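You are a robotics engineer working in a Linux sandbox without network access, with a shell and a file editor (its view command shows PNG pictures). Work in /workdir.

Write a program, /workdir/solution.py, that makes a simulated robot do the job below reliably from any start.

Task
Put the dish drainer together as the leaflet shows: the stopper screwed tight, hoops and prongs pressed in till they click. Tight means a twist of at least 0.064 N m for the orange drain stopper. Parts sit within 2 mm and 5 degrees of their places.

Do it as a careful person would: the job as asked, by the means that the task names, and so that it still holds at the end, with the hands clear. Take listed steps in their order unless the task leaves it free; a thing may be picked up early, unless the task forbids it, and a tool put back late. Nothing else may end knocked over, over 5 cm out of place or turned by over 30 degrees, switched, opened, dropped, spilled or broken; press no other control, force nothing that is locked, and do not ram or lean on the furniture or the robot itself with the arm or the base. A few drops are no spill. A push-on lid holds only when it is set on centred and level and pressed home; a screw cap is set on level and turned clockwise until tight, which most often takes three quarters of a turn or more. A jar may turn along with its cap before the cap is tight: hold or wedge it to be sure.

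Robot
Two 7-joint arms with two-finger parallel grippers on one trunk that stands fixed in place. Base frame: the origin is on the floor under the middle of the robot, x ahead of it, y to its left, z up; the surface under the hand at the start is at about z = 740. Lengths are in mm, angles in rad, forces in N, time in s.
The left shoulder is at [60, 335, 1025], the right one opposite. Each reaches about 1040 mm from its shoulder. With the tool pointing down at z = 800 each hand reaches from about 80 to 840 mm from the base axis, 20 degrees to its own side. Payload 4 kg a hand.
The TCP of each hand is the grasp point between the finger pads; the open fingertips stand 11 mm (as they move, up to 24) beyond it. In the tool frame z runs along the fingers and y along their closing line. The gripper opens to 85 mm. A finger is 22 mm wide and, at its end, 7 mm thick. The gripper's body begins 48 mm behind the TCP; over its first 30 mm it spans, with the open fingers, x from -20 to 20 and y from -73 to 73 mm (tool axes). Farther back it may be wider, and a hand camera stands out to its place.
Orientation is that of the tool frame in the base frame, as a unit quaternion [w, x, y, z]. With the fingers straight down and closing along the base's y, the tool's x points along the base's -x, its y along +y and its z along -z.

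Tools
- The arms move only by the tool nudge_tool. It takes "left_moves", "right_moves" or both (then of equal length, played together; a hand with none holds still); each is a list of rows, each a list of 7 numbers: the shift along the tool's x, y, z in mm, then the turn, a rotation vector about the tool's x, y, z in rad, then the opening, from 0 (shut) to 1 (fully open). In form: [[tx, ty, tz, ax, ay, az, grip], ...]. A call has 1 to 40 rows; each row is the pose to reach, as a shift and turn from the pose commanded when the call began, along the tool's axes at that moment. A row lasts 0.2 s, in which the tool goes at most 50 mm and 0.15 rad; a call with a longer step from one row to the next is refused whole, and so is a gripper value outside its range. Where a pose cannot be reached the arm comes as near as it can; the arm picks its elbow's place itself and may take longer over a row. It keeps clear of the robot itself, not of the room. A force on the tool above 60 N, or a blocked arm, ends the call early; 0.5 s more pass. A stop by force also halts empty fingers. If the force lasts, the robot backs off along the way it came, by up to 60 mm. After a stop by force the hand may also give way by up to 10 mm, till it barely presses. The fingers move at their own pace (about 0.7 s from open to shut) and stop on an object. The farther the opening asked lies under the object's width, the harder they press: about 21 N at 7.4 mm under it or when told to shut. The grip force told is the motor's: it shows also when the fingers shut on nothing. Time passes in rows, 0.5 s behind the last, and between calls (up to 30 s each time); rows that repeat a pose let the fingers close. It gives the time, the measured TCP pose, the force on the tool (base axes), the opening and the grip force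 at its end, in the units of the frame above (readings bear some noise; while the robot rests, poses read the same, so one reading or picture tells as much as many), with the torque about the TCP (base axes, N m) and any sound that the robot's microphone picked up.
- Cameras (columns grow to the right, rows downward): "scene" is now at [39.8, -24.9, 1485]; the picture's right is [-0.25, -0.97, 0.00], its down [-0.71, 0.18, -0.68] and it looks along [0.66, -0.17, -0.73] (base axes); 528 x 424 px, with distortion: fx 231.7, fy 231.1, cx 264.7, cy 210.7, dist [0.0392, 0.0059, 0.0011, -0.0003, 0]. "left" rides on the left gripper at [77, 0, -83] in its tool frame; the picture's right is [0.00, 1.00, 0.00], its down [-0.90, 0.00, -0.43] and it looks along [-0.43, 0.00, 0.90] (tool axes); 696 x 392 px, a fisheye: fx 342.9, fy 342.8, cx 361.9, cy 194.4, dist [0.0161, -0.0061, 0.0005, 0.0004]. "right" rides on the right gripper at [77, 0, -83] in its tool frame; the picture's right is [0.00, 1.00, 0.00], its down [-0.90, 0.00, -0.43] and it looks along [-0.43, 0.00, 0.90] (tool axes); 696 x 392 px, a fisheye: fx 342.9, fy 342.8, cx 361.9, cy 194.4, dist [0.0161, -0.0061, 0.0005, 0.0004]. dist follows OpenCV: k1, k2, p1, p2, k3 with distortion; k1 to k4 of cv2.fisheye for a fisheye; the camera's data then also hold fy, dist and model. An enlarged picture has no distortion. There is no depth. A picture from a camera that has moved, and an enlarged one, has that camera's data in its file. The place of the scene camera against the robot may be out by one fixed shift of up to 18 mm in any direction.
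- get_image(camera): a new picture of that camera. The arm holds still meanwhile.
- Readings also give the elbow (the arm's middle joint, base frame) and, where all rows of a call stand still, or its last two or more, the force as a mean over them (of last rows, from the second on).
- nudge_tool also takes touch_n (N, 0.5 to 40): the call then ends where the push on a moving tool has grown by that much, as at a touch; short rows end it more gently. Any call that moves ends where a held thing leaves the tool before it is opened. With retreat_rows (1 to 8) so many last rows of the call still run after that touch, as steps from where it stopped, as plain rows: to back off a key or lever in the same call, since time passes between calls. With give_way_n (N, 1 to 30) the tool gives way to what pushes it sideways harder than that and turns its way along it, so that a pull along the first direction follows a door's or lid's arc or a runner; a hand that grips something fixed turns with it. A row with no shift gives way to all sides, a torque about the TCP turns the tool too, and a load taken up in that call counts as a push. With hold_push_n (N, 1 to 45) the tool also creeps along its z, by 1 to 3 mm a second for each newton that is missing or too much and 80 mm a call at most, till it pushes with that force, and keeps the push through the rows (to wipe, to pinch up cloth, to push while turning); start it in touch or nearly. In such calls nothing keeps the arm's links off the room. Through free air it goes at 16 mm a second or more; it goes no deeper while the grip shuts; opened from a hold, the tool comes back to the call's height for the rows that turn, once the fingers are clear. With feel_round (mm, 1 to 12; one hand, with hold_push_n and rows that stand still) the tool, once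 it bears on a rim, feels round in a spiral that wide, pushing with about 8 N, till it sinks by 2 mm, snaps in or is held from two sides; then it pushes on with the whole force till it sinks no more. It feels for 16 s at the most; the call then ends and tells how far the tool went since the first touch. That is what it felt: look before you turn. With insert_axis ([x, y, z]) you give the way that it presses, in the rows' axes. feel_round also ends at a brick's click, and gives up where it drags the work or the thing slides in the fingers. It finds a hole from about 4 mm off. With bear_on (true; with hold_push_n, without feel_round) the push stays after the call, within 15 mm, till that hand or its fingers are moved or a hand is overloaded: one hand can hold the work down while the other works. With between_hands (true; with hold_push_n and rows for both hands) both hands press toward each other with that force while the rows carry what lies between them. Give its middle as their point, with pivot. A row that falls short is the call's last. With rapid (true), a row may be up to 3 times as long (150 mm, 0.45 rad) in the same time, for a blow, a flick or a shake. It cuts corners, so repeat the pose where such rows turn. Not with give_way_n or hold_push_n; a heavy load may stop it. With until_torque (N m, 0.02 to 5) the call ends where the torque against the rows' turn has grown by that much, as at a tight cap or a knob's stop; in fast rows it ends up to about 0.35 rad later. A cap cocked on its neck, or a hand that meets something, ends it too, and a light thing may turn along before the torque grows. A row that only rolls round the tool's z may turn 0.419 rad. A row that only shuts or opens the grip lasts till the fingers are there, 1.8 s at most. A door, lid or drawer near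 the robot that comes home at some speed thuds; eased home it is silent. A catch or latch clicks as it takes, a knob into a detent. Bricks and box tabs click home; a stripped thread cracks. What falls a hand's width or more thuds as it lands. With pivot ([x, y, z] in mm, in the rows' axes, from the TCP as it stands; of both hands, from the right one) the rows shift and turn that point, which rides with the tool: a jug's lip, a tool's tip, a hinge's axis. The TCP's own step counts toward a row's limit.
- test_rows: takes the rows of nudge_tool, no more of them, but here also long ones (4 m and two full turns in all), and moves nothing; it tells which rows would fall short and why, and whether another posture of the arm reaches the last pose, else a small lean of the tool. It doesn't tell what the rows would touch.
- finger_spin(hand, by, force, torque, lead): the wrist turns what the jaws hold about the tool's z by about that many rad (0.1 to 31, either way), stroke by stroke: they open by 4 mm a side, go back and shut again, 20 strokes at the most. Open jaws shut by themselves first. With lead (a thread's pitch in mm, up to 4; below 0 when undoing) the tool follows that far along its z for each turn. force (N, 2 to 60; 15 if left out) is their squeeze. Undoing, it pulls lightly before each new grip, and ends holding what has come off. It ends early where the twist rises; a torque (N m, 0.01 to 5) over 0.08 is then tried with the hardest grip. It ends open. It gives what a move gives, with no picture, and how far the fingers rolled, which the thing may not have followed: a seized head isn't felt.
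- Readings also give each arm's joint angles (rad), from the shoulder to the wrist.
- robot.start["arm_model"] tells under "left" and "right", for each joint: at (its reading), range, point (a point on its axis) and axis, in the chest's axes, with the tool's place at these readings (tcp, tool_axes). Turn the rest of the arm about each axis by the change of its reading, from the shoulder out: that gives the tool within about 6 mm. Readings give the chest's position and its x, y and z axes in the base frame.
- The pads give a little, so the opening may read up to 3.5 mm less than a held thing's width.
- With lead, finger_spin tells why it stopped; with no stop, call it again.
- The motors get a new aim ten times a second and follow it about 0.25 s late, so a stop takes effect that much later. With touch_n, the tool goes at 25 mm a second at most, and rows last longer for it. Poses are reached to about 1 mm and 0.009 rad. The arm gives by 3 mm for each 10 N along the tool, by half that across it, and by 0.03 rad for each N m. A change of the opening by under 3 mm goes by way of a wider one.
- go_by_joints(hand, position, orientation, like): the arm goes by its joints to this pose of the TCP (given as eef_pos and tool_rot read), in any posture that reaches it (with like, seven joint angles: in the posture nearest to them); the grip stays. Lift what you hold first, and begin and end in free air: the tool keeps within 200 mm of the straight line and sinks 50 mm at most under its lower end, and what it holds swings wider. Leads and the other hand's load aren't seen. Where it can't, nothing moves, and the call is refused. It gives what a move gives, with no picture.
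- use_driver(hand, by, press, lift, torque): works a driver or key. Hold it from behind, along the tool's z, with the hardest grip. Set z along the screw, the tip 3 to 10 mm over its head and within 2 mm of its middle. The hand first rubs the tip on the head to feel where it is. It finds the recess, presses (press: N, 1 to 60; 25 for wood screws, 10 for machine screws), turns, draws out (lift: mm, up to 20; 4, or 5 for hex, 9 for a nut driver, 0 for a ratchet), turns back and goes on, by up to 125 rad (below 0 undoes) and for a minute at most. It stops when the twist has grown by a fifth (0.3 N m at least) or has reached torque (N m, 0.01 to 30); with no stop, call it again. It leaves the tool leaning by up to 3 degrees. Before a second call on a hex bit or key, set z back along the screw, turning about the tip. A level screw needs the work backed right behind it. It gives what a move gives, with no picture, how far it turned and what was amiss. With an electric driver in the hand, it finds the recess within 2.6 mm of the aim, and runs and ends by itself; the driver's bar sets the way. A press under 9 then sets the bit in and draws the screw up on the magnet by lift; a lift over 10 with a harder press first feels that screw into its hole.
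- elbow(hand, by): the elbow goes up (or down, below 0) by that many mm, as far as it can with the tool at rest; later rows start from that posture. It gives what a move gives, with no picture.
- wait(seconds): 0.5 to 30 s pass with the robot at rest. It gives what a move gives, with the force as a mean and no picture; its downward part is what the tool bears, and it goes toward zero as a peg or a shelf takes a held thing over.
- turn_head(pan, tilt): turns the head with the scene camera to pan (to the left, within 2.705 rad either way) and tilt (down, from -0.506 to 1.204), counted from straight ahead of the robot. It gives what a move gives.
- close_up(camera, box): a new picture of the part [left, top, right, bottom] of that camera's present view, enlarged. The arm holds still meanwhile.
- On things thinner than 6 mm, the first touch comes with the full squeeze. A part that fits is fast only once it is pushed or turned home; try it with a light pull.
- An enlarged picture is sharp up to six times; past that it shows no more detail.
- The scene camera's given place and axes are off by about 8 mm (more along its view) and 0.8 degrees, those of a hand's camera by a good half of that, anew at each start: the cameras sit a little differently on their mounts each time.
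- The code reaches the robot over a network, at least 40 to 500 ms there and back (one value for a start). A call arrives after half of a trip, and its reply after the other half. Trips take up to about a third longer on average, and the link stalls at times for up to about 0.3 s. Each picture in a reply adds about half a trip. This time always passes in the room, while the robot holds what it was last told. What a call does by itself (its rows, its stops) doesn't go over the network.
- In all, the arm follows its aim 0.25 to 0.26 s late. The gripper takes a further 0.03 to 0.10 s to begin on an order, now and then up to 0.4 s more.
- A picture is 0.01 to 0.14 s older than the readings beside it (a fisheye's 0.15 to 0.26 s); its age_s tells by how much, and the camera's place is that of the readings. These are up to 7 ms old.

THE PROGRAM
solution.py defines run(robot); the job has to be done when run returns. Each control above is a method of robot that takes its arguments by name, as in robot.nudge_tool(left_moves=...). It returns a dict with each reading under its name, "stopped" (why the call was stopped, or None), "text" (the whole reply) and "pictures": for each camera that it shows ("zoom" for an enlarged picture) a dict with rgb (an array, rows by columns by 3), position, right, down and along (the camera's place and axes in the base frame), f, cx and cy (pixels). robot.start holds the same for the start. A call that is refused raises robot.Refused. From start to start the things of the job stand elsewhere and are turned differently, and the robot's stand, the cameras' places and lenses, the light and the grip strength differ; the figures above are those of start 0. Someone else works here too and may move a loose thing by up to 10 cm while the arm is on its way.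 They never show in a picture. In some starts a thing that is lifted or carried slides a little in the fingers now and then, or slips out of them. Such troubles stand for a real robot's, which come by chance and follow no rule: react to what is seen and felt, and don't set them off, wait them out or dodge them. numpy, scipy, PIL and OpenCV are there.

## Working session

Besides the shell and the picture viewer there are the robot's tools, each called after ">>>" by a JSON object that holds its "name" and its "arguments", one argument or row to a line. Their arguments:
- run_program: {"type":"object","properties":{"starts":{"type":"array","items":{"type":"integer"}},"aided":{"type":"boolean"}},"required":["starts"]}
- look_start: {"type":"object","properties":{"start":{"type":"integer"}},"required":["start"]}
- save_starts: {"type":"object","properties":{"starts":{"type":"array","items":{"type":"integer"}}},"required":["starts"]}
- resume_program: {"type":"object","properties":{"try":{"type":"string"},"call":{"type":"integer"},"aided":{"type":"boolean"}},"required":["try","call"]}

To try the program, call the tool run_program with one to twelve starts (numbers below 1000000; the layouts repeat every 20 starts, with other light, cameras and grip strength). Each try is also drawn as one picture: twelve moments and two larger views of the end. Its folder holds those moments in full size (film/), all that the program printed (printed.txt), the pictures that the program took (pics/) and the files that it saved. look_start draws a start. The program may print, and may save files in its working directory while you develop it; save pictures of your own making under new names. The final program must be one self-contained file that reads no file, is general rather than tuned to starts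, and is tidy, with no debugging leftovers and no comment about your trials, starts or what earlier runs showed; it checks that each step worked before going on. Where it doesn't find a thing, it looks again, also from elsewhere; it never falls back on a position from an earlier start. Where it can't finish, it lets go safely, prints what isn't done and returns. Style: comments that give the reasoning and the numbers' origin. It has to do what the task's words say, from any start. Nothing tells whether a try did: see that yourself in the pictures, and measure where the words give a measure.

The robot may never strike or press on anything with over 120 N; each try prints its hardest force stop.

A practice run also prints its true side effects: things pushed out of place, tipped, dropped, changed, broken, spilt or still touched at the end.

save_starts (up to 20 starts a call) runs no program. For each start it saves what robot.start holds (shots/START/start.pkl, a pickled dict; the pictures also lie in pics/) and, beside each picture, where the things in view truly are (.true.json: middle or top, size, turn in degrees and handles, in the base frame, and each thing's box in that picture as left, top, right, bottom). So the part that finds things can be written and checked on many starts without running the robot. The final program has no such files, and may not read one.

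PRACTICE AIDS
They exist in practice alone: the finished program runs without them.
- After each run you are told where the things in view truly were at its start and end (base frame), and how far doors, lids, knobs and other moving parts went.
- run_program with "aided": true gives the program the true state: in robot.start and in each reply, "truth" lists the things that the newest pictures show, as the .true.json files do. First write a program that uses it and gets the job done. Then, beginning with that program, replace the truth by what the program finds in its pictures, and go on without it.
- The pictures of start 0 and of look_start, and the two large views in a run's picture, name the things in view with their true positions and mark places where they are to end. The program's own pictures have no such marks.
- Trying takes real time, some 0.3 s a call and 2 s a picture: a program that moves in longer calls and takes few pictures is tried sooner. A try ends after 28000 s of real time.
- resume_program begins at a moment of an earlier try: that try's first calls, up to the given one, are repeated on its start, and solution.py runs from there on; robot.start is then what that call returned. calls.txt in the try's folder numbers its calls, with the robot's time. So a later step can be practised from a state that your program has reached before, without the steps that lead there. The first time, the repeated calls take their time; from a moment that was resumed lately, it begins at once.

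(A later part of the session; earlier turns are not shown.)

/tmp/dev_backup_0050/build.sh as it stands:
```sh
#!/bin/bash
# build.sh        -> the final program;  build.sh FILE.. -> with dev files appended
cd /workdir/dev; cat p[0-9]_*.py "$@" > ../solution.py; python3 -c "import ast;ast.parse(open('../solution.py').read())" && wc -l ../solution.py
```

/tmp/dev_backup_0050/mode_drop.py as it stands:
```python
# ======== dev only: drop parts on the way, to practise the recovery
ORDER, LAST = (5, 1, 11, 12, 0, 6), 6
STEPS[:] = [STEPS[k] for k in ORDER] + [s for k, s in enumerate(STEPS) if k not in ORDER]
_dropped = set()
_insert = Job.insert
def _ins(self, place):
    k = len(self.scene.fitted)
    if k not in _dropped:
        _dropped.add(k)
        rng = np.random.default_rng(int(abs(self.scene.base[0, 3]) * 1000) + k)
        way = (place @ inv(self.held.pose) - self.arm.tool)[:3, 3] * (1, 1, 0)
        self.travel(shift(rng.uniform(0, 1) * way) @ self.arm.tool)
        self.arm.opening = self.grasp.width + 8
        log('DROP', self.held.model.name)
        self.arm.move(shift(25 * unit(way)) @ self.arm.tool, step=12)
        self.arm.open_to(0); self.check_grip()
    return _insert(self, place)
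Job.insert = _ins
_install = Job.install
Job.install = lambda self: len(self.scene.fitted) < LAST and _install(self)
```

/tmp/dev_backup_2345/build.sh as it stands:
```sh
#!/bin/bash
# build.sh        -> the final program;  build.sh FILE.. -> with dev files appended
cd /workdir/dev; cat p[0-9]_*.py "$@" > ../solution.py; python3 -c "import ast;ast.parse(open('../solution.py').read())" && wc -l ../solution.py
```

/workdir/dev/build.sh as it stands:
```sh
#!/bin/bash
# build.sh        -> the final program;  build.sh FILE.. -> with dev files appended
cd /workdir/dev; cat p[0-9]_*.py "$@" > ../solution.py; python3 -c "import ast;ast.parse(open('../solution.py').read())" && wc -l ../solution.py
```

```bash
cd /workdir && sed -n 1,330p dev/p6_job.py
```

```text
# ---------------------------------------------------------------------------- the job

# Each part's place in the base's frame, in the leaflet's order.
STEPS = ([Thing(STOPPER, shift(*DRAIN, DRAIN_TOP - 11.6))]
         + [Thing(PRONG, shift(*p, FLOOR)) for p in PRONG_SOCKETS]
         + [Thing(HOOP, shift(x, -35, FLOOR) @ turn(Z * math.pi / 2)) for x, _ in HOOP_SOCKETS[::2]]
         + [Thing(HOLDER, shift(*SEAT, FLOOR)), Thing(DIVIDER, shift(*SEAT, FLOOR + 2.5))])
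# How far above its place a part meets the mouth of what it goes into.
MOUTH = {STOPPER: 11.6, PRONG: PRONG_TOP - FLOOR, HOOP: HOOP_TOP - FLOOR,
         HOLDER: SEAT_TOP - FLOOR, DIVIDER: 72 - 2.5}
THREAD = 6.2            # the stopper rests on its thread this far above its place: three turns of 2 mm
TIGHT = 0.064           # N m, from the task
CLICKING = (PRONG, HOOP)
# The ways a stout part can be put down to be gripped anew, the one nearest to upright first.
RESTS = {STOPPER: (UPRIGHT, FLAT_ON, INVERTED), HOLDER: (UPRIGHT, ON_EDGE, FLAT_ON, INVERTED)}
LEFT_PARK = hand_pose((365, 590, 1120), (0, 0), math.pi)    # out of the right arm's way
ALL_ROUND = (2.1, 0.0, -2.1)    # angles of the wrist's last joint, a third of a turn apart


class Surprise(Exception):
    """Things are not as the last look showed them."""


def up(height):
    return shift(0, 0, height)


def middle_of(thing):
    return apply(thing.pose, thing.model.centre)


class Job:
    def __init__(self, robot):
        self.arm, self.left, self.scene = Arm(robot, 'right'), Arm(robot, 'left'), Scene()
        self.troubles = (Surprise, robot.Refused)
        self.held = None        # the part in the fingers, with its pose in the tool frame
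        self.grasp = None       # how the fingers closed on it
        self.lost_at = None     # where the hand was when a part left it
        self.calibrated = False

    # ------------------------------------------------------------------ moving

    @property
    def load(self):
        return [apply(self.held.pose, self.held.model.corners)] if self.held else []

    @property
    def carried(self):
        return [Thing(self.held.model, self.arm.tool @ self.held.pose)] if self.held else []

    def check_grip(self):
        if self.held and self.arm.gap < 0.5 * self.grasp.width:
            name, self.held, self.lost_at = self.held.model.name, None, self.arm.tool[:3, 3]
            raise Surprise(f'the {name} has left the fingers')

    def move(self, *poses, **options):
        """A move through what should be free air."""
        stopped = self.arm.move(*poses, **options)
        self.check_grip()
        if stopped:
            raise Surprise(f'a move was stopped: {stopped}')

    def rise(self):
        """Straight up to the travel height; slowly at first, out of a stand or past a neighbour."""
        T = self.arm.tool
        height = self.scene.raised(T, self.load)[2, 3] - T[2, 3]
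        if height > 3:
            steps = [h for h in (4, 10, 16, 22, 30, 45, 75, 105) if h < height] + [height]
            self.move(*[within_reach(up(h) @ T) for h in steps])

    def travel(self, T):
        """To the travel height over T."""
        arm = self.arm
        self.rise()
        goal = within_reach(self.scene.raised(T, self.load))
        self.move(*[within_reach(self.scene.raised(P, self.load)) for P in route(arm.tool, goal, arm.roll)])
        # The arm picks its own elbow's place; every plan here counts on the highest one.
        if np.abs(arm.joints - joints_for(goal)).max() > 0.5:
            arm.call('elbow', hand='right', by=200)
            self.move(goal)

    def swing_left(self, T):
        """The left hand to T, through the free air over its side of the table."""
        left = self.left
        stopped = left.move(*map(mirrored, route(mirrored(left.tool), mirrored(T), left.roll)))
        if not stopped and np.abs(left.joints - joints_for(mirrored(T))).max() > 0.5:
            left.call('elbow', hand='left', by=200)
        return stopped

    def lower(self, T):
        """Down to T from above it, feeling for anything in the way."""
        height = self.arm.tool[2, 3] - T[2, 3]
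        self.move(*[within_reach(up(h) @ T) for h in np.arange(0, max(height, 1), 25)[::-1]], touch_n=8)

    def views(self, points, distance, slant, rolls=ALL_ROUND, zoom=0):
        """Pictures of the places from all round, beginning at the side that the hand is on."""
        arm, shots = self.arm, []
        if not self.held:
            arm.opening = FULL_OPENING      # the fingers hide least when they are wide apart
        for roll in rolls[::-1] if arm.roll < 0 else rolls:
            left = list(points)
            while left:
                point = left.pop(np.argmin([np.linalg.norm(p - arm.tool[:3, 3]) for p in left]))
                T = view_pose(self.scene, point, roll, slant, distance, self.load)
                if T is not None:
                    self.travel(T)
                    shots.append(arm.close_up(point + block(*[(-zoom, zoom)] * 3)) if zoom else arm.picture())
        return shots

    # ------------------------------------------------------------------ looking

    def base_guesses(self):
        """Where the base may be: where it was, then wherever a look over the table shows teal."""
        arm, scene, first = self.arm, self.scene, (480, -240)
        if self.calibrated:
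            first = scene.base[:2, 3]
            yield scene.base
        for place in (first, first, (550, 50), (550, -520), (380, -240), (680, -240)):
            shots = self.views([np.r_[place, scene.table]], 480, 0.0, (2.3, -0.4))
            if shots:
                arm.tint = arm.tint if self.calibrated else tint_of(shots, scene.table)
                yield from base_candidates([s.corrected(arm.lens, arm.tint) for s in shots], scene.table)[:2]

    def find_base(self):
        """Look till the base is seen; returns the pictures that showed it."""
        for T in self.base_guesses():
            shots = self.measure_base(T)
            if shots:
                return shots
        raise Surprise('the base is not to be seen')

    def measure_base(self, T):
        """Fit the base near T from close by; the first time, calibrate the camera on it."""
        arm, scene = self.arm, self.scene
        if self.calibrated:
            shots = self.views([T[:3, 3]], 300, 0.2, (np.clip(arm.roll, -2.3, 2.3),))
            if not shots:
                return []
            # This step's part may be in its socket already.
            T, share = fit_base(T, shots + [arm.close_up(apply(T, BASE.corners))], self.carried,
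                                STEPS[:len(scene.fitted) + 1])
        else:
            shots = self.views([T[:3, 3]], 300, 0.3, (2.3, 1.15, 0.0, -1.15, -2.3))
            if len(shots) < 4:
                return []
            lens, T, shares = calibrate((base_candidates(shots, scene.table) + [T])[0], shots)
            share = shares.min()
            if share > BASE_SEEN:
                arm.lens, self.calibrated = lens, True
        if share <= BASE_SEEN:
            return []
        scene.base = T
        return [s.corrected(arm.lens, arm.tint) for s in shots]

    def survey(self, attempt):
        """Find the loose parts: on both sides of the base, and wherever one was lost.

        Later attempts look from other sides, and farther afield."""
        scene = self.scene
        shots = self.find_base()
        middle = scene.base[:3, 3]
        places = [middle + (dx, dy, 0) for dx, dy in ((-90, 340), (-170, -170), (40, -280), (-130, -380))]
        if attempt > 2:
            places += [middle + (dx, dy, 0) for dx, dy in ((-200, -450), (120, -450), (-200, 0), (0, 520))]
        if scene.plan is not None:
            places.append(middle)
        if self.lost_at is not None:
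            places.append(np.r_[self.lost_at[:2], scene.table])
        shots += self.views(places, 380, 0.25, np.add(ALL_ROUND, (0, 0.45, -0.45)[attempt % 3]))
        scene.plan, scene.obstacles, scene.loose, stands = Plan(shots, scene.base), [], [], []
        for board in BOARDS:
            T = scene.plan.find_board(board, scene.obstacles)
            if T is not None:
                scene.obstacles.append(Thing(board.model, T))
                stands += [Thing(model, T @ place) for model, place in board.places]
        stands.append(Thing(self.step.model, self.place))
        low, high = np.r_[150, middle[1] - 620, scene.table], middle + (260, 680, 115)
        # What is found hides its own pixels from the later searches, so the plainest cases go first.
        for anywhere, model in itertools.product((False, True), (HOLDER, STOPPER, PRONG, DIVIDER, HOOP)):
            count = (sum(step.model is model for step in STEPS[len(scene.fitted):])
                     - sum(part.model is model for part in scene.loose))
            guesses = [] if anywhere else [T for kind, T in stands if kind is model]
            if count and (anywhere or guesses):
                scene.loose += find_parts(model, count, shots, low, high, scene.parts(), scene.plan, guesses, anywhere)

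    def study(self, part):
        """The part as close, slanting views show it (None if it isn't there), and these views."""
        model, scene, centre = part.model, self.scene, middle_of(part)
        shots = self.views([centre], 250, 0.45, zoom=model.radius + 15)
        low, high = np.r_[centre[:2] - 70, scene.table], np.r_[centre[:2] + 70, scene.table + 115]
        others = scene.parts(without=part)
        found = shots and find_parts(model, 1, shots, low, high, others, scene.plan, [part.pose])
        scene.replace(part, *found)
        return (found + [None])[0], shots

    def track_base(self, shots, seated=False):
        """Fit the base anew, best at this step's socket: it slides easily."""
        scene, near = self.scene, self.step.pose[:3, 3]
        fitted = STEPS[:len(scene.fitted) + seated]
        others = [Thing(model, scene.base @ T) for model, T in fitted] + scene.loose + self.carried
        T, share = refine(BASE, scene.base, shots, (3, 3, 0.5, 0.003, 0.003, 0.02), (4, 2, 1.2, 0.8), others,
                          centre=near)
        if share < 0.6 and edges_in_view(BASE, scene.base, shots, others) < 100:
            return      # the camera of a hand that leans far looks past the base
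        if share < 0.6:
            T, share = max((T, share), fit_base(scene.base, shots, self.carried, fitted), key=lambda fit: fit[1])
        if share < BASE_SEEN:
            raise Surprise('the base is not where it was')
        scene.base = turn(Z * yaw_of(T))
        scene.base[:3, 3] = apply(T, near) - apply(scene.base, near)

    def track_held(self, shots):
        """Fit the part in the fingers.  The flat pads let it slide only in their plane, and a hoop
        roll about its wire.  One view tells a slide along its line of sight badly, above all for
        the small stopper, so a slide is believed only where it fits clearly better."""
        model, tool, grasp = self.held.model, shots[0].tool, self.grasp
        pad = apply(grasp.tool, (0, 0, fingertip(grasp.width) - 10))
        rolling = 0.03 if model is HOOP else 0.01

        def fit(slide, reaches):
            return refine(model, tool @ inv(grasp.tool), shots, (slide, 0.4, slide, rolling, 0.02, rolling),
                          reaches + (4, 2.5, 1.5, 1, 0.8), self.scene.parts(), tool, pad)

        (kept, share), (slid, slid_share) = fit(1.2, ()), fit(5 if model is STOPPER else 12, (9, 6))
        self.held = Thing(model, inv(tool) @ (slid if slid_share > share + 0.07 else kept))

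    # ------------------------------------------------------------------ picking up

    @property
    def step(self):
        return STEPS[len(self.scene.fitted)]

    @property
    def place(self):
        return self.scene.base @ self.step.pose

    def offset(self, T):
        """The pose T of this step's part, in the frame of its place."""
        return inv(self.place) @ self.step.model.alike(T, self.place)

    def in_socket(self, T):
        off = self.offset(T)
        return (math.hypot(*off[:2, 3]) < 3 and off[2, 3] < MOUTH[self.step.model] - 2
                and angle(off[:3, 2], Z) < 0.25)

    def destinations(self, near):
        """Where this step's part may go, the best first: its place, else somewhere to be gripped
        anew.  Each is a function of the grasp and the tool's pose that gives a stop or None."""
        model, scene = self.step.model, self.scene
        points = scene.points(without=near)
        places = turnings(model, up(THREAD * (model is STOPPER)) @ self.place)

        def to_place(grasp, now):
            if grasp.cost < (math.inf if model in RESTS else FIRM):
                return best_stop(scene, model, places, points, DROP_GAPS, grasp, now)
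            return None

        yield to_place
        if model not in RESTS:
            yield partial(vice_stop, scene, model)
            return
        spots = scene.bare_spots(middle_of(near), model.radius + 45)
        for rest in RESTS[model]:
            T = rest @ shift(-model.centre)
            T = up(scene.table - model.lowest(T)) @ T
            halves = (0, math.pi) if abs(rest[2, 2]) < 0.5 else (0,)
            poses = [shift(*spot, 0) @ turn(Z * yaw) @ T @ turn(Z * half) for spot in spots
                     for yaw in np.arange(0, 360, 30) * DEG for half in halves]
            yield partial(best_stop, scene, model, poses, points, DROP_GAPS)

    def take(self):
        """Pick up a part for this step.  One on the base is in the way, so it goes first; one
        that has fallen elsewhere goes last, when there is most room round it."""
        model, scene = self.step.model, self.scene

        def order(part):
            on_base = (np.abs(apply(inv(scene.base), middle_of(part))[:2]) < (170, 120)).all()
            return (not self.in_socket(part.pose), not on_base, not upright(part.pose),
                    np.linalg.norm(middle_of(part) - SHOULDER))

        for part in sorted((part for part in scene.loose if part.model is model), key=order):
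            shots = []
            if model not in CLICKING or not upright(part.pose) or self.in_socket(part.pose):
                part, shots = self.study(part)
            for onward in self.destinations(part) if part else []:
                plan = plan_pick(scene, part, onward, self.arm.tool)
                if plan:
                    return self.pick(part, *plan, shots)
        raise Surprise(f'no {model.name} is seen where it can be gripped')

    def pick(self, part, grasp, stop, shots):
        """Come down on the part, checking that it is still as the shots show it, and grip it."""
        arm, scene, model, T = self.arm, self.scene, part.model, stop.pose
        others = scene.parts(without=part) + [thing for thing in scene.obstacles if thing.model is LEFT_HAND]
        self.rise()
        arm.opening = stop.gap
        self.travel(T @ grasp.tool)
        # Look from the travel height, and again from just over the part if that is much lower.
        top = apply(T, model.corners)[:, 2].max() - scene.table
        for again in range(1 + (top < scene.headroom - 50)):
            if again:
                self.lower(scene.raised(T @ grasp.tool, height=top + 15))
            shots = shots + [arm.close_up(apply(T, model.corners))]
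            fit, share = fit_part(model, T, shots[-1:], others)
            if share < 0.45:
                raise Surprise(f'the {model.name} is not where it was')
            if not upright(T):      # a single view can't tell a tilt from a shift
                fit, _ = fit_part(model, T, shots, others)
            T = model.alike(fit, T)
        goal = T @ grasp.tool
        self.lower(up(12) @ goal)
        arm.settle(up(12) @ goal)
        # A slender part that lies flat is gripped as deep as may be: down to what it lies on.
        deeper = 6 * (model in VICE_HOLDS and grasp.cost >= FIRM)
        if arm.move(up(-deeper) @ goal, step=2.5, touch_n=4):
            arm.relax()
            if arm.tool[2, 3] > goal[2, 3] + 4:
                raise Surprise(f'the fingers met something over the {model.name}')
        self.grip(model, grasp, goal, stop.gap)
        scene.replace(part)

    def grip(self, model, grasp, goal, gap):
        """Shut the fingers on a part that would sit as the grasp says with the tool at the goal."""
        arm = self.arm
        off = inv(arm.tool) @ goal
        arm.open_to(0)
        if not 0.7 * grasp.width - 0.5 < arm.gap < 1.1 * grasp.width + 3:
            arm.open_to(gap)
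```

```bash
cd /workdir && sed -n 331,640p dev/p6_job.py
```

```text
            raise Surprise(f'the fingers did not close on the {model.name}')
        # Closing has centred the part between the pads; along them it is where it was seen.
        self.held = Thing(model, shift(off[0, 3], 0, off[2, 3]) @ turn(Y * rotvec(off)) @ inv(grasp.tool))
        self.grasp = Grasp(inv(self.held.pose), arm.gap, grasp.cost)

    def release(self, gap):
        self.arm.relax()
        part, self.held = self.carried[0], None
        self.arm.open_to(gap)
        return part

    # ------------------------------------------------------------------ gripping anew

    def put_down(self, stop):
        arm = self.arm
        self.travel(stop.pose @ inv(self.held.pose))
        self.track_held([arm.picture()])
        goal = self.held.model.alike(stop.pose, self.carried[0].pose) @ inv(self.held.pose)
        self.lower(up(BOARD + 6) @ goal)
        arm.move(up(-8) @ goal, step=1.5, touch_n=3)
        self.check_grip()
        self.scene.loose.append(self.release(stop.gap))
        self.rise()

    def hand_over(self, stop):
        """Let the left hand hold the part upright while the right one takes it from above."""
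        arm, left, scene, model = self.arm, self.left, self.scene, self.held.model
        self.travel(stop.pose @ inv(self.held.pose))
        self.track_held(arm.look(apply(self.carried[0].pose, model.corners)))
        offer = stop.pose @ inv(self.held.pose)
        arm.settle(offer)
        hold, width = vice_hold(scene, model, offer)
        before = hold @ shift(0, 0, -100)
        left.opening = width + VICE_ROOM
        onward = next(self.destinations(self.carried[0]))
        scene.obstacles.append(Thing(LEFT_HAND, hold))
        try:
            if self.swing_left(before) or left.move(before, hold @ shift(0, 0, -50)) or left.move(hold, touch_n=8):
                raise Surprise('the left hand met something')
            left.open_to(0)
            if abs(left.gap - width) > 3:
                raise Surprise(f'the left hand did not close on the {model.name}')
            grasp, part = self.grasp, self.release(stop.gap)
            aside = offer @ shift(0, 0, -70)
            try:
                self.move(aside)
                scene.headroom = VICE[2] + 120
                self.take_from_vice(part, onward)
            except self.troubles:       # take it back as it was given
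                arm.opening = stop.gap
                self.travel(aside)
                self.move(aside, offer)
                self.grip(model, grasp, offer, stop.gap)
                raise
        finally:
            scene.headroom = TRAVEL
            scene.obstacles.pop()
            self.lost_at = self.lost_at if self.held else hold[:3, 3]
            left.open_to(width + VICE_ROOM)
            left.move(left.tool @ shift(0, 0, -80), step=20)
            self.swing_left(LEFT_PARK)

    def take_from_vice(self, part, onward):
        """The part may have turned between the hands, so it is first looked at from the right."""
        model, scene = part.model, self.scene
        shots = self.views([middle_of(part)], 260, 0.6, (-1.0, -2.4), zoom=model.radius + 15)
        if shots:
            T, _ = refine(model, part.pose, shots, (4, 4, 4, 0.1, 0.1, 0.1), (9, 6, 4, 2, 1.2), scene.obstacles[-1:])
            part = Thing(model, T)
        plan = plan_pick(scene, part, onward, self.arm.tool)
        if not plan:
            raise Surprise(f'the {model.name} cannot be brought to its place')
        self.pick(part, *plan, shots)

    # ------------------------------------------------------------------ putting in

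    def deliver(self):
        """Bring the held part to its place and fasten it, or to where it can be gripped anew."""
        model = self.step.model
        self.arm.snaps = 0
        if self.in_socket(self.carried[0].pose) and (model in RESTS or self.grasp.cost < FIRM):
            return self.fasten(self.grasp.width + 4.4)
        self.rise()
        grasp = self.grasp._replace(tool=inv(self.held.pose))
        for detour, onward in enumerate(self.destinations(self.carried[0])):
            stop = onward(grasp, self.arm.tool)
            if stop and detour:
                return self.put_down(stop) if model in RESTS else self.hand_over(stop)
            if stop:
                self.insert(stop.pose)
                return self.fasten(stop.gap)
        raise Surprise(f'there is no room for the {model.name}')

    def aim(self):
        """Look at the held part and its socket together; returns the tool's pose for its place."""
        model, scene = self.step.model, self.scene
        socket = apply(self.place, model.corners.clip(max=(99, 99, 0))) + Z * MOUTH[model]
        shots = self.arm.look(np.vstack([socket - 15, socket + 15, apply(self.carried[0].pose, model.corners)]))
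        self.track_held(shots)
        self.track_base(shots)
        place = self.place
        if model is DIVIDER:        # it goes by the holder, which has play in its seat
            seat = scene.base @ shift(*SEAT, FLOOR)
            holder, share = refine(HOLDER, seat, shots, (1, 1, 0.5, 0.005, 0.005, 0.015), (2, 1.2, 0.8), self.carried)
            if share > 0.4:
                place = holder @ inv(seat) @ place
        return model.alike(place, self.carried[0].pose) @ inv(self.held.pose)

    def insert(self, place):
        """Bring the part's foot into its socket; where it is stopped, feel round ever wider."""
        arm, model = self.arm, self.step.model
        # It is in once its foot is past the lead-in, and past the top of the holder's rails.
        mouth, depth = MOUTH[model], {STOPPER: 3.5, DIVIDER: 16}.get(model, 6)
        self.travel(place @ inv(self.held.pose))
        goal = self.aim()

        def entered():
            self.check_grip()
            return arm.snaps or arm.tool[2, 3] - goal[2, 3] < mouth - depth

        for spiral in (0, 3, 5, 7):
            self.lower(up(mouth + 14) @ goal)
            for _ in range(3):
                last, goal = goal, self.aim()
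                if model.apart(goal @ self.held.pose, last @ self.held.pose) < 2:
                    break
                arm.settle(up(mouth + 14) @ goal)
            arm.settle(up(mouth + 8) @ goal, 0.7)
            arm.move(up(mouth - depth - 8) @ goal, step=1.5, touch_n=4)
            # The stopper sinks so little that a slide in the fingers could pass for it.
            if model is STOPPER or (spiral and not entered()):
                arm.play(arm.still(2), hold_push_n=6, feel_round=spiral or 3, insert_axis=(-arm.tool[2, :3]).tolist())
            if entered():
                return
            arm.relax()
            self.move(up(10) @ arm.tool)
        self.grasp = self.grasp._replace(cost=math.inf)     # so that it is gripped anew
        raise Surprise(f'the {model.name} does not go in')

    def fasten(self, gap):
        """Press or screw the part home, let go and check that it is there."""
        arm, model = self.arm, self.step.model
        if model is STOPPER:
            self.screw(gap)
        else:
            height = self.offset(self.carried[0].pose)[2, 3]
            if height > 15:
                arm.move(up(10 - height) @ arm.tool, step=4, touch_n=6)
            # The catches take some 16 N; at 26 N a part begins to slide in the fingers.
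            for force in (20, 10) if model in CLICKING else (6,):
                if not arm.snaps:
                    arm.move(up(-22) @ arm.tool, step=1.5, touch_n=force)
                    self.check_grip()
            # One that was in its catch already can't click again, and shows it by its height.
            height = self.offset(self.carried[0].pose)[2, 3]
            if not arm.snaps and height > (2 if model in CLICKING else 8):
                raise Surprise(f'the {model.name} does not go home')
            self.release(gap)
        self.rise()
        if not self.in_place(heard=model in CLICKING and arm.snaps):
            raise Surprise(f'the {model.name} is not in its place')
        self.scene.fitted.append(self.step)

    def in_place(self, heard):
        """Whether the pictures show the part within the task's 2 mm and 5 degrees of its place.

        After a click one look from above is enough; else it is looked at from all round."""
        model, scene = self.step.model, self.scene
        shots = [] if heard else self.views([apply(self.place, model.centre)], 250, 0.45, zoom=model.radius + 30)
        shots = shots or self.arm.look(apply(self.place, model.corners))
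        self.track_base(shots, seated=True)
        sigma = (1, 1, 1, 0.02, 0.02, 0.02) if heard else (2, 2, 3, 0.04, 0.04, 0.04)
        fit, share = refine(model, self.place, shots, sigma, (4, 2, 1.2, 0.8), scene.parts())
        off = self.offset(fit)
        return (share > 0.4 and np.linalg.norm(apply(off, model.centre) - model.centre) < 2 + heard
                and np.linalg.norm(rotvec(off)) < 5 * DEG)

    # ------------------------------------------------------------------ screwing

    def stroke(self, start, by, count):
        """Poses that turn the tool clockwise about the drain, as far as the arm can follow."""
        axis, arc = self.place, [start]
        while len(arc) <= count:
            T = axis @ turn(-Z * by * len(arc)) @ inv(axis) @ start
            if self.scene.strain(T) > 1 or abs(joints_for(T)[6] - roll_of(arc[-1])) > 1:
                break
            arc.append(T)
        return arc[1:]

    def regrip(self, height):
        """Grip the stopper, which is that far above its place, for the longest stroke."""
        arm, scene = self.arm, self.scene
        if angle(arm.tool[:3, 2], -Z) > 0.1:
            self.rise()
        self.track_base(arm.look(apply(self.place, block((-40, 40), (-40, 40), (0,)))), seated=True)
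        options = []
        for tilt in (0, 15, -15, 30, -30):
            # The pads cover the head, from 13.5 mm over the stopper's foot upward.
            tool = up(20.5) @ DOWN @ turn(Y * tilt * DEG) @ shift(0, 0, 7 - abs(tilt) / 8 - fingertip(25.5))
            for P in turnings(STOPPER, up(height) @ self.place):
                if scene.strain(P @ tool) < 1:
                    options.append((len(self.stroke(P @ tool, 0.3, 20)) - abs(tilt) / 10, P @ tool, tool))
            if options and max(option[0] for option in options) > 8:
                break
        if not options:
            raise Surprise('the drain is out of reach')
        _, goal, tool = max(options, key=lambda option: option[0])
        if arm.tool[2, 3] < goal[2, 3] + 15 and angle(goal[:3, 2], -Z) < 0.1:
            self.move(*route(arm.tool, goal, arm.roll))
        else:
            self.travel(goal)
            self.lower(goal)
        arm.settle(goal)
        self.grip(STOPPER, Grasp(tool, 25.5, 0.0), goal, arm.opening)

    def tighten(self):
        """Turn the stopper as far as this grip goes; returns whether it is tight.

        The push keeps the base from turning along.  A brisk stroke may be stopped by a jolt, so
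        a slow one has to meet the twist again, and a quarter more than the task asks for."""
        arm = self.arm
        for _ in range(6):
            arc = self.stroke(arm.tool, 0.135, 25)[:-4]     # the rest is kept for the slow stroke
            if not arc:
                break
            stopped = arm.play(rows_through(arm.tool, arc, 0), hold_push_n=6, until_torque=1.1 * TIGHT)
            self.check_grip()
            if stopped:
                rows = arm.still(3) + rows_through(arm.tool, self.stroke(arm.tool, 0.012, 30), 0)
                if arm.play(rows, hold_push_n=8, until_torque=1.25 * TIGHT):
                    self.check_grip()
                    return True
        return False

    def screw(self, gap):
        """Turn the stopper grip by grip till it is tight; its three turns take about five."""
        wide = 25.5 + 16
        for _ in range(12):
            height = np.clip(self.offset(self.release(gap).pose)[2, 3], 0, THREAD)
            if gap < wide:
                self.arm.open_to(wide)
            gap = wide
            self.regrip(height)
            if self.tighten():
                self.release(wide)
                return
        self.release(wide)
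        raise Surprise('the stopper does not get tight')

    # ------------------------------------------------------------------ the whole

    def install(self):
        """Do the next step, looking again after each surprise; returns whether it is done."""
        count, stale = len(self.scene.fitted), self.scene.plan is None
        for attempt in range(12):
            try:
                if stale:
                    self.look_again(attempt)
                stale = False
                if self.held is None:
                    self.take()
                self.deliver()
            except self.troubles as trouble:
                print(f'Looking again: {trouble}.')
                stale = True
            if len(self.scene.fitted) > count:
                self.lost_at = None
                return True
        return False

    def look_again(self, attempt):
        self.arm.relax()
        self.rise()
        if self.held:
            self.find_base()
        else:
            self.survey(attempt)

    def finish(self):
        """Set down whatever is still held, and lift the hand clear."""
        arm = self.arm
        if self.held:
            self.rise()
            for spot in self.scene.bare_spots(arm.tool[:3, 3], self.held.model.radius + 45)[:1]:
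                self.travel(shift(*spot - arm.tool[:2, 3], 0) @ arm.tool)
            arm.move(up(self.scene.table - arm.tool[2, 3]) @ arm.tool, step=5, touch_n=3)
            self.release(self.grasp.width + 10)
        self.rise()
        self.move(within_reach(up(80) @ arm.tool))

    def work(self):
        self.swing_left(LEFT_PARK)
        # The order is the leaflet's, so a step that fails ends the work.
        for _ in STEPS:
            if not self.install():
                break


def run(robot):
    job = Job(robot)
    for stage in (job.work, job.finish):
        try:
            stage()
        except job.troubles as trouble:
            print(f'Stopped: {trouble}.')
    left = [step.model.name for step in STEPS[len(job.scene.fitted):]]
    print(f'Not done: {", ".join(left)}.' if left else 'The dish drainer is put together.')
```

```bash
cd /workdir && cat dev/p4_arm.py; cat dev/debug.py dev/mode_drop.py
```

```text
# ---------------------------------------------------------------------------- the arm
# Link lengths and joint ranges are those of the right arm's arm_model, less a margin.

SHOULDER = np.array([60.0, -335.0, 1025.0])
UPPER_ARM, FOREARM, HAND = 420.8, 314.4, 309.5
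REACH = 723.0           # from the shoulder to the wrist, with the elbow still bent by 0.35
JOINT_LOW = np.array([-2.0, 0.1, -2.9, 0.35, -2.6, 0.2, -2.85])
JOINT_HIGH = np.array([2.0, 2.1, 2.9, 2.4, 2.6, 1.95, 2.85])
DOWN = turn(Y * math.pi)
GIVE = np.array([0.15, 0.15, 0.3])      # mm per N, along the tool's axes
ROW_SHIFT, ROW_TURN = 45.0, 0.14      # a row may have 50 mm and 0.15 rad


def joints_for(T):
    """The joint angles that put the tool at T with the elbow up, or None if the arm is too short."""
    def frame(R, about_z, about_y):
        return R @ (turn(Z * about_z) @ turn(Y * about_y))[:3, :3]

    def polar(v):
        return math.atan2(v[1], v[0]), math.acos(np.clip(v[2], -1, 1))

    wrist = T[:3, 3] - HAND * T[:3, 2] - SHOULDER
    span = np.linalg.norm(wrist)
    if not UPPER_ARM - FOREARM < span < UPPER_ARM + FOREARM:
        return None
    u = wrist / span
    up = unit(Z - u * u[2])
    along = (UPPER_ARM ** 2 - FOREARM ** 2 + span ** 2) / (2 * span)
    elbow = along * u + math.sqrt(UPPER_ARM ** 2 - along ** 2) * up
    q1, q2 = polar(elbow / UPPER_ARM)
    R = frame(np.eye(3), q1, q2)
    q3, q4 = polar(R.T @ unit(wrist - elbow))
    R = frame(R, q3, q4)
    q5, q6 = polar(R.T @ T[:3, 2])
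    q7, _ = polar(-frame(R, q5, q6).T @ T[:3, 0])
    return np.array([q1, q2, -q3, q4, -q5, q6, -q7])


def reachable(T):
    q = joints_for(T)
    return q is not None and (q >= JOINT_LOW).all() and (q <= JOINT_HIGH).all()


def within_reach(T):
    """T, shifted level till the arm is neither stretched out nor folded up.

    With the wrist too near, the upper arm stands upright and joints 1 and 3 wind up."""
    wrist = T[:3, 3] - HAND * T[:3, 2] - SHOULDER
    out = math.hypot(*wrist[:2])
    allowed = np.clip(out, max(285, 170 + 0.57 * wrist[2]), math.sqrt(max(REACH ** 2 - wrist[2] ** 2, 0)))
    return shift((allowed - out) * unit(wrist * (1, 1, 0))) @ T


def hand_pose(position, lean, yaw):
    """Fingers down and turned by yaw (0: camera toward the robot); the wrist leans to (x, y)."""
    return shift(position) @ turn((-lean[1], lean[0], 0)) @ turn(Z * yaw) @ DOWN


def lean_of(T):
    return np.cross(rotvec(swing(-Z, T[:3, 2])), Z)[:2]


def mirrored(T):
    """The left arm is the right one's mirror image, so its moves are planned in the mirror."""
    return T * np.outer((1, -1, 1, 1), (1, -1, 1, 1))


def wrapped(a):
    return (a + math.pi) % (2 * math.pi) - math.pi


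def roll_of(T):
    """The angle of the wrist's last joint."""
    return joints_for(within_reach(T))[6]


def route(A, B, roll):
    """Poses from A to B.  The last joint, now at `roll`, turns evenly and so stays off its stops."""
    first, last = roll + wrapped(roll_of(A) - roll), roll_of(B)
    way, leaning = B[:3, 3] - A[:3, 3], lean_of(B) - lean_of(A)
    n = int(max(np.linalg.norm(way) / 36, (abs(last - first) + np.linalg.norm(leaning)) / 0.125)) + 1
    path = []
    for s in np.arange(1, n) / n:
        T = within_reach(hand_pose(A[:3, 3] + s * way, lean_of(A) + s * leaning, 0))
        path.append(T @ turn(Z * (roll_of(T) - first - s * (last - first))))
    return path + [B]


def rows_through(start, poses, grip, shift_limit=ROW_SHIFT, turn_limit=ROW_TURN):
    """Rows of nudge_tool for straight moves from start through the poses."""
    rows, last = [], start
    for T in poses:
        step = inv(last) @ T
        by, about = step[:3, 3], rotvec(step)
        n = int(max(np.linalg.norm(by) / shift_limit, np.linalg.norm(about) / turn_limit)) + 1
        for s in np.arange(1, n + 1) / n:
            M = inv(start) @ last @ shift(s * by) @ turn(s * about)
            rows.append([*map(float, M[:3, 3]), *map(float, rotvec(M)), float(grip)])
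        last = T
    return rows


class Arm:
    """One arm, with its camera."""

    def __init__(self, robot, side):
        self.robot, self.side, self.reply = robot, side, robot.start
        self.opening = FULL_OPENING
        self.bias = np.eye(4)       # from the TCP's reading to the place that the camera's data give
        self.lens, self.tint = np.eye(4), 1.0
        self.optics = Shot(robot.start['pictures'][side], FULL_OPENING)
        self.snaps = 0
        self.at_rest = True

    def call(self, control, **arguments):
        self.reply, self.at_rest = getattr(self.robot, control)(**arguments), control == 'wait'
        self.snaps += sum(line.count('snap') + line.count('click')
                          for line in self.reply['text'].split('\n') if line.startswith('heard'))
        return self.reply['stopped']

    @property
    def reading(self):
        w, x, y, z = self.reply[self.side + '_tool_rot']
        return pose(Rotation.from_quat([x, y, z, w]).as_matrix(), self.reply[self.side + '_eef_pos'])

    @property
    def tool(self):
        return self.reading @ self.bias

    @property
    def gap(self):
        return self.reply[self.side + '_finger_gap']

    @property
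    def force(self):
        return np.array(self.reply[self.side + '_wrist_force'], float)

    @property
    def joints(self):
        return np.array(self.reply[self.side + '_joint angles'], float)

    @property
    def roll(self):
        return self.joints[6]

    def play(self, rows, **options):
        return self.call('nudge_tool', **{self.side + '_moves': rows}, **options)

    def still(self, count):
        return [[0.0] * 6 + [self.opening / FULL_OPENING]] * count

    def move(self, *poses, step=ROW_SHIFT, **options):
        """Straight through the poses; returns why the move was stopped, or None."""
        poses = list(poses)
        while poses:
            # One call takes 40 rows; under half a turn its rotation vectors stay unambiguous.
            start, count = self.tool, 1
            while (count < len(poses) and np.linalg.norm(rotvec(inv(start) @ poses[count])) < 2.9
                   and len(rows_through(start, poses[:count + 1], 0, step)) < 39):
                count += 1
            rows = rows_through(start, poses[:count], self.opening / FULL_OPENING, step)
            poses = poses[count - (len(rows) > 39):]
            stopped = self.play(rows[:39] + rows[:39][-1:], **options)
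            if stopped:
                return stopped
        return None

    def miss(self, T):
        """How far the tool is from T, in mm; height counts half, and 0.016 rad count as 1 mm."""
        off = (self.tool - T)[:3, 3] * (1, 1, 0.5)
        return max(np.linalg.norm(off), 60 * np.linalg.norm(rotvec(inv(self.tool) @ T)))

    def settle(self, T, within=1.0):
        """The joints stick and slip by about 1 mm, so the aim is repeated till it is met."""
        for _ in range(3):
            if self.miss(T) > within:
                self.move(T, touch_n=8)

    def relax(self):
        """Give way to what presses on the tool, so that the arm doesn't spring when it lets go."""
        for _ in range(3):
            if np.linalg.norm(self.force) > 3:
                T = self.tool
                self.move(T @ shift(GIVE * (T[:3, :3].T @ self.force)))

    def open_to(self, gap):
        self.opening = float(np.clip(gap, 0, FULL_OPENING))
        self.play(self.still(2))

    def rest(self):
        """A picture is up to 0.26 s older than its readings, so the arm must have come to rest."""
        if not self.at_rest:
            self.call('wait', seconds=0.5)

    def shot(self, picture):
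        shot = Shot(picture, self.gap, self.lens, self.tint)
        self.bias = inv(self.reading) @ shot.tool
        return shot

    def picture(self):
        self.rest()
        return self.shot(self.robot.get_image(camera=self.side)['pictures'][self.side])

    def close_up(self, points, least=120):
        """An enlarged square picture that holds the points, at least `least` pixels of the view."""
        self.rest()
        uv = self.optics.pixels(apply(inv(self.tool @ MOUNT @ self.lens), points))
        size = np.array([self.optics.width, self.optics.height])
        side = int(np.clip(np.ptp(uv, axis=0).max() + 24, least, size.min()))
        corner = np.clip((uv.min(0) + uv.max(0) - side) / 2, 0, size - side).astype(int).tolist()
        reply = self.robot.close_up(camera=self.side, box=corner + [c + side for c in corner])
        return self.shot(reply['pictures']['zoom'])

    def look(self, points):
        """The whole view, and a close-up of the points."""
        return [self.picture(), self.close_up(points)]


# ======== dev only
import resource, pickle, time as _time, traceback, builtins
_LOG = open('log.txt', 'w')
_STATE = dict(t=0.0, pic=0, truth={}, rec=[], depth=0, calls=0)
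def log(*a):
    builtins.print(f'[{_STATE["calls"]:4d} {_STATE["t"]:6.1f}]', *a, file=_LOG, flush=True)
def print(*a):
    log('PRINT', *a)
    if not str(a[0]).startswith('  '): builtins.print(f'[{_STATE["calls"]} {_STATE["t"]:.0f}s]', *a)
def _p(T, m=None):
    c = T[:3, 3] if m is None else apply(T, m.centre)
    return f'{np.round(c, 1).tolist()} tilt {angle(T[:3, 2], Z if m else -Z) / DEG:.1f} yaw {(yaw_of(T) if m else yaw_of(inv(swing(-Z, T[:3, 2])) @ T @ DOWN)) / DEG:.1f}'
def read_pose(reply, side):
    w, x, y, z = reply[side + '_tool_rot']
    return pose(Rotation.from_quat([x, y, z, w]).as_matrix(), reply[side + '_eef_pos'])
def _truth(m, T):
    c = apply(T, m.centre); best = None
    for t in _STATE['truth']:
        if m.name in t['name'] and 'board' not in t['name'] and (best is None or np.linalg.norm(c - t['centre']) < np.linalg.norm(c - best['centre'])): best = t
    return '' if best is None else f' | err {np.round(c - best["centre"], 1).tolist()} true tilt {best.get("tilt")} yaw {best.get("yaw")}'
class _Proxy:
    def __init__(self, robot):
        self._r = robot; self.start = robot.start; self.Refused = robot.Refused
    def __getattr__(self, name):
        f = getattr(self._r, name)
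        def g(**k):
            o = f(**k); _STATE['calls'] += 1
            if 'truth' in o and o.get('pictures'):
                _STATE['truth'] = o['truth'] or []; _STATE['rec'].append(dict(truth=_STATE['truth'], call=_STATE['calls']))
            for p in o.get('pictures', {}).values():
                p['call'] = _STATE['calls']
            if 't' in o:
                _STATE['t'] = o['t']
            if 'right_eef_pos' in o and name != 'wait':
                sd = 'left' if 'left_moves' in k else 'right'
                opts = {a: b for a, b in k.items() if 'moves' not in a and a != 'insert_axis'}
                heard = [l for l in o['text'].split('\n') if l.startswith('heard') or l.startswith('felt') or 'short' in l]
                log('    ', name[:5], len(k.get(sd + '_moves', [])), opts or '', sd[0].upper(), _p(read_pose(o, sd)), 'F', o[sd + '_wrist_force'], 'gap', o[sd + '_finger_gap'], 'q', np.round(o[sd + '_joint angles'], 1).tolist(), (o['stopped'] or '').replace(' (right hand)', '').replace('; the commanded pose is now the measured one', '').replace('the force on the tool changed by as much as was asked', 'TOUCH')[:150], heard or '')
            return o
        return g
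_shot_init = Shot.__init__
def _init(self, picture, gap, *a):
    _shot_init(self, picture, gap, *a); self.call = picture.get('call', 0)
Shot.__init__ = _init
_refine = refine
def refine(model, T, shots, sigma, reaches, others=(), axes=np.eye(4), centre=None):
    P, q = _refine(model, T, shots, sigma, reaches, others, axes, centre)
    if not _STATE['depth']:
        log('  fit', model.name, 'pics', [s.call for s in shots], 'q %.2f' % q, 'moved %.1f' % np.linalg.norm(apply(P - T, model.corners), axis=1).max(), _p(P, model), _truth(model, P))
        _STATE['rec'].append(dict(model=model.name, T=T, P=P, q=q, sigma=sigma, reaches=reaches, axes=axes, centre=centre, others=[(m.name, U) for m, U in others],
                                  shots=[(s.call, s.gap, inv(s.given) @ s.frame, s.tint) for s in shots]))
    return P, q
_find_parts = find_parts
def find_parts(model, count, shots, low, high, known, plan, guesses, anywhere=True):
    _STATE['depth'] += 1; t = _time.process_time()
    F = _find_parts(model, count, shots, low, high, known, plan, guesses, anywhere); _STATE['depth'] -= 1
    if count: log('find' if anywhere else 'stands', model.name, len(F), 'of', count, 'pics', [s.call for s in shots][-3:], '%.1fs' % (_time.process_time() - t), 'rss', resource.getrusage(resource.RUSAGE_SELF).ru_maxrss // 1024)
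    for f in F: log('     ', _p(f.pose, model), _truth(model, f.pose) if len(shots) < 4 else '')
    _STATE['rec'].append(dict(find=model.name, count=count, low=low, high=high, others=[(m.name, U) for m, U in known], found=[f.pose for f in F], anywhere=anywhere, guesses=guesses,
                              shots=[(s.call, s.gap, inv(s.given) @ s.frame, s.tint) for s in shots]))
    return F
_calibrate = calibrate
def calibrate(T, shots):
    r = _calibrate(T, shots); log('calibrate', np.round(r[0][:3, 3], 1), np.round(rotvec(r[0]), 4), _p(r[1], BASE), np.round(r[2], 2), _truth(BASE, r[1])); return r
_plan_pick = plan_pick
def plan_pick(scene, part, onward, now):
    t = _time.process_time(); r = _plan_pick(scene, part, onward, now)
    log('plan', part.model.name, _p(part.pose, part.model), getattr(onward, 'func', onward).__name__, '%.1fs' % (_time.process_time() - t), None if r is None else f'grasp {np.round(r[0].tool[:3, 3], 1).tolist()} tilt {angle(r[0].tool[:3, 2], -Z) / DEG:.0f} cost {r[0].cost:.2f} pick {r[1].cost:.2f} gap {r[1].gap}')
    return r
for _n in ('survey', 'find_base', 'study', 'take', 'deliver', 'insert', 'fasten', 'put_down', 'screw', 'look_again', 'install', 'finish', 'regrip', 'in_place', 'hand_over', 'take_from_vice'):
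    if hasattr(Job, _n):
        def _wrap(f, n):
            def g(self, *a, **k):
                log('==', n, self.step.model.name if len(self.scene.fitted) < 13 else ''); return f(self, *a, **k)
            return g
        setattr(Job, _n, _wrap(getattr(Job, _n), _n))
_track_held = Job.track_held
def _th(self, shots):
    _track_held(self, shots)
    self.gripped, self.width = inv(self.grasp.tool), self.grasp.width
    m = self.held.model; tool = shots[0].tool; c = apply(tool @ self.held.pose, m.centre)
    ts = [t for t in _STATE['truth'] if m.name in t['name'] and 'board' not in t['name']]
    t = min(ts, key=lambda t: np.linalg.norm(c - t['centre'])) if ts else None
    if t:
        e = apply(inv(tool), t['centre']); P = tool @ self.gripped
        log('  HELD', m.name, 'true-gripped', np.round(e - apply(self.gripped, m.centre), 1).tolist(), 'true-est', np.round(e - apply(self.held.pose, m.centre), 1).tolist(), 'tilt true', t.get('tilt'), 'gripped %.1f est %.1f' % (angle(P[:3, 2], Z) / DEG, angle((tool @ self.held.pose)[:3, 2], Z) / DEG))
    _STATE['rec'].append(dict(held=m.name, gripped=self.gripped, est=self.held.pose, width=self.width, true=t, others=[(k.name, U) for k, U in self.scene.parts()], shots=[(s.call, s.gap, inv(s.given) @ s.frame, s.tint) for s in shots]))
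Job.track_held = _th
_survey = Job.survey
def _sv(self, wide):
    _survey(self, wide); _STATE['rec'].append(dict(base=self.scene.base))
    for b in self.scene.obstacles: log('board', b.model.name, _p(b.pose, b.model))
Job.survey = _sv
_run = run
def run(robot):
    try: _run(_Proxy(robot))
    except Exception: log(traceback.format_exc()); builtins.print(traceback.format_exc()[-1500:])
    finally: pickle.dump(_STATE['rec'], open('rec.pkl', 'wb')); log('END')
# ======== dev only: drop parts on the way, to practise the recovery
import os, re
_N = int((re.findall(r'start(\d+)', os.getcwd()) or ['-1'])[-1])
log('cwd', os.getcwd(), _N)
DROPS = {66: ((1, 5), 2), 67: ((5, 1), 2), 69: ((11, 12), 2), 70: ((5, 6, 7), 3), 71: ((1, 2, 0), 3)}
_TMAX = 1300
if _N in DROPS:
    ORDER, LAST = DROPS[_N]
    STEPS[:] = [STEPS[k] for k in ORDER] + [s for k, s in enumerate(STEPS) if k not in ORDER]
    _dropped = set()
    _insert = Job.insert
    def _ins(self, place):
        k = len(self.scene.fitted)
        if k not in _dropped and not (self.held.model is HOLDER and _N % 2):
            _dropped.add(k)
            rng = np.random.default_rng(_N + k)
            way = (place @ inv(self.held.pose) - self.arm.tool)[:3, 3] * (1, 1, 0)
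            self.travel(shift(rng.uniform(0, 1) * way) @ self.arm.tool)
            self.travel(hand_pose(self.arm.tool[:3, 3], 0.5 * unit(rng.normal(size=2) + (-1, -0.5)), 0) @ turn(Z * -yaw_of(inv(swing(-Z, self.arm.tool[:3, 2])) @ self.arm.tool @ DOWN)))
            self.arm.opening = self.grasp.width + 8
            log('DROP', self.held.model.name)
            self.arm.move(shift(25 * unit(way)) @ self.arm.tool, step=12)
            self.arm.open_to(0); self.check_grip()
        return _insert(self, place)
    Job.insert = _ins
    _take = Job.take
    def _tk(self):
        sc = self.scene; m = self.step.model
        hide = [p for p in sc.loose if p.model is m and upright(p.pose)]
        if len(hide) == sum(p.model is m for p in sc.loose): hide = []
        sc.loose = [p for p in sc.loose if not any(p is h for h in hide)]; n = len(sc.obstacles); sc.obstacles += hide
        try: return _take(self)
        finally: del sc.obstacles[n:]; sc.loose += hide
    Job.take = _tk
    _install = Job.install
    Job.install = lambda self: len(self.scene.fitted) < LAST and _install(self)
_again = Job.look_again
def _la(self, wide):
    if _STATE['t'] > _TMAX: raise KeyError('time')
    return _again(self, wide)
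Job.look_again = _la
```

```bash
cd /workdir && dev/build.sh && cp solution.py /tmp/solution_final_0200.py && cp -r dev /tmp/dev_backup_0200
```

```text
1966 ../solution.py
```

```bash
cd /workdir && dev/build.sh debug.py
```

```text
2066 ../solution.py
```

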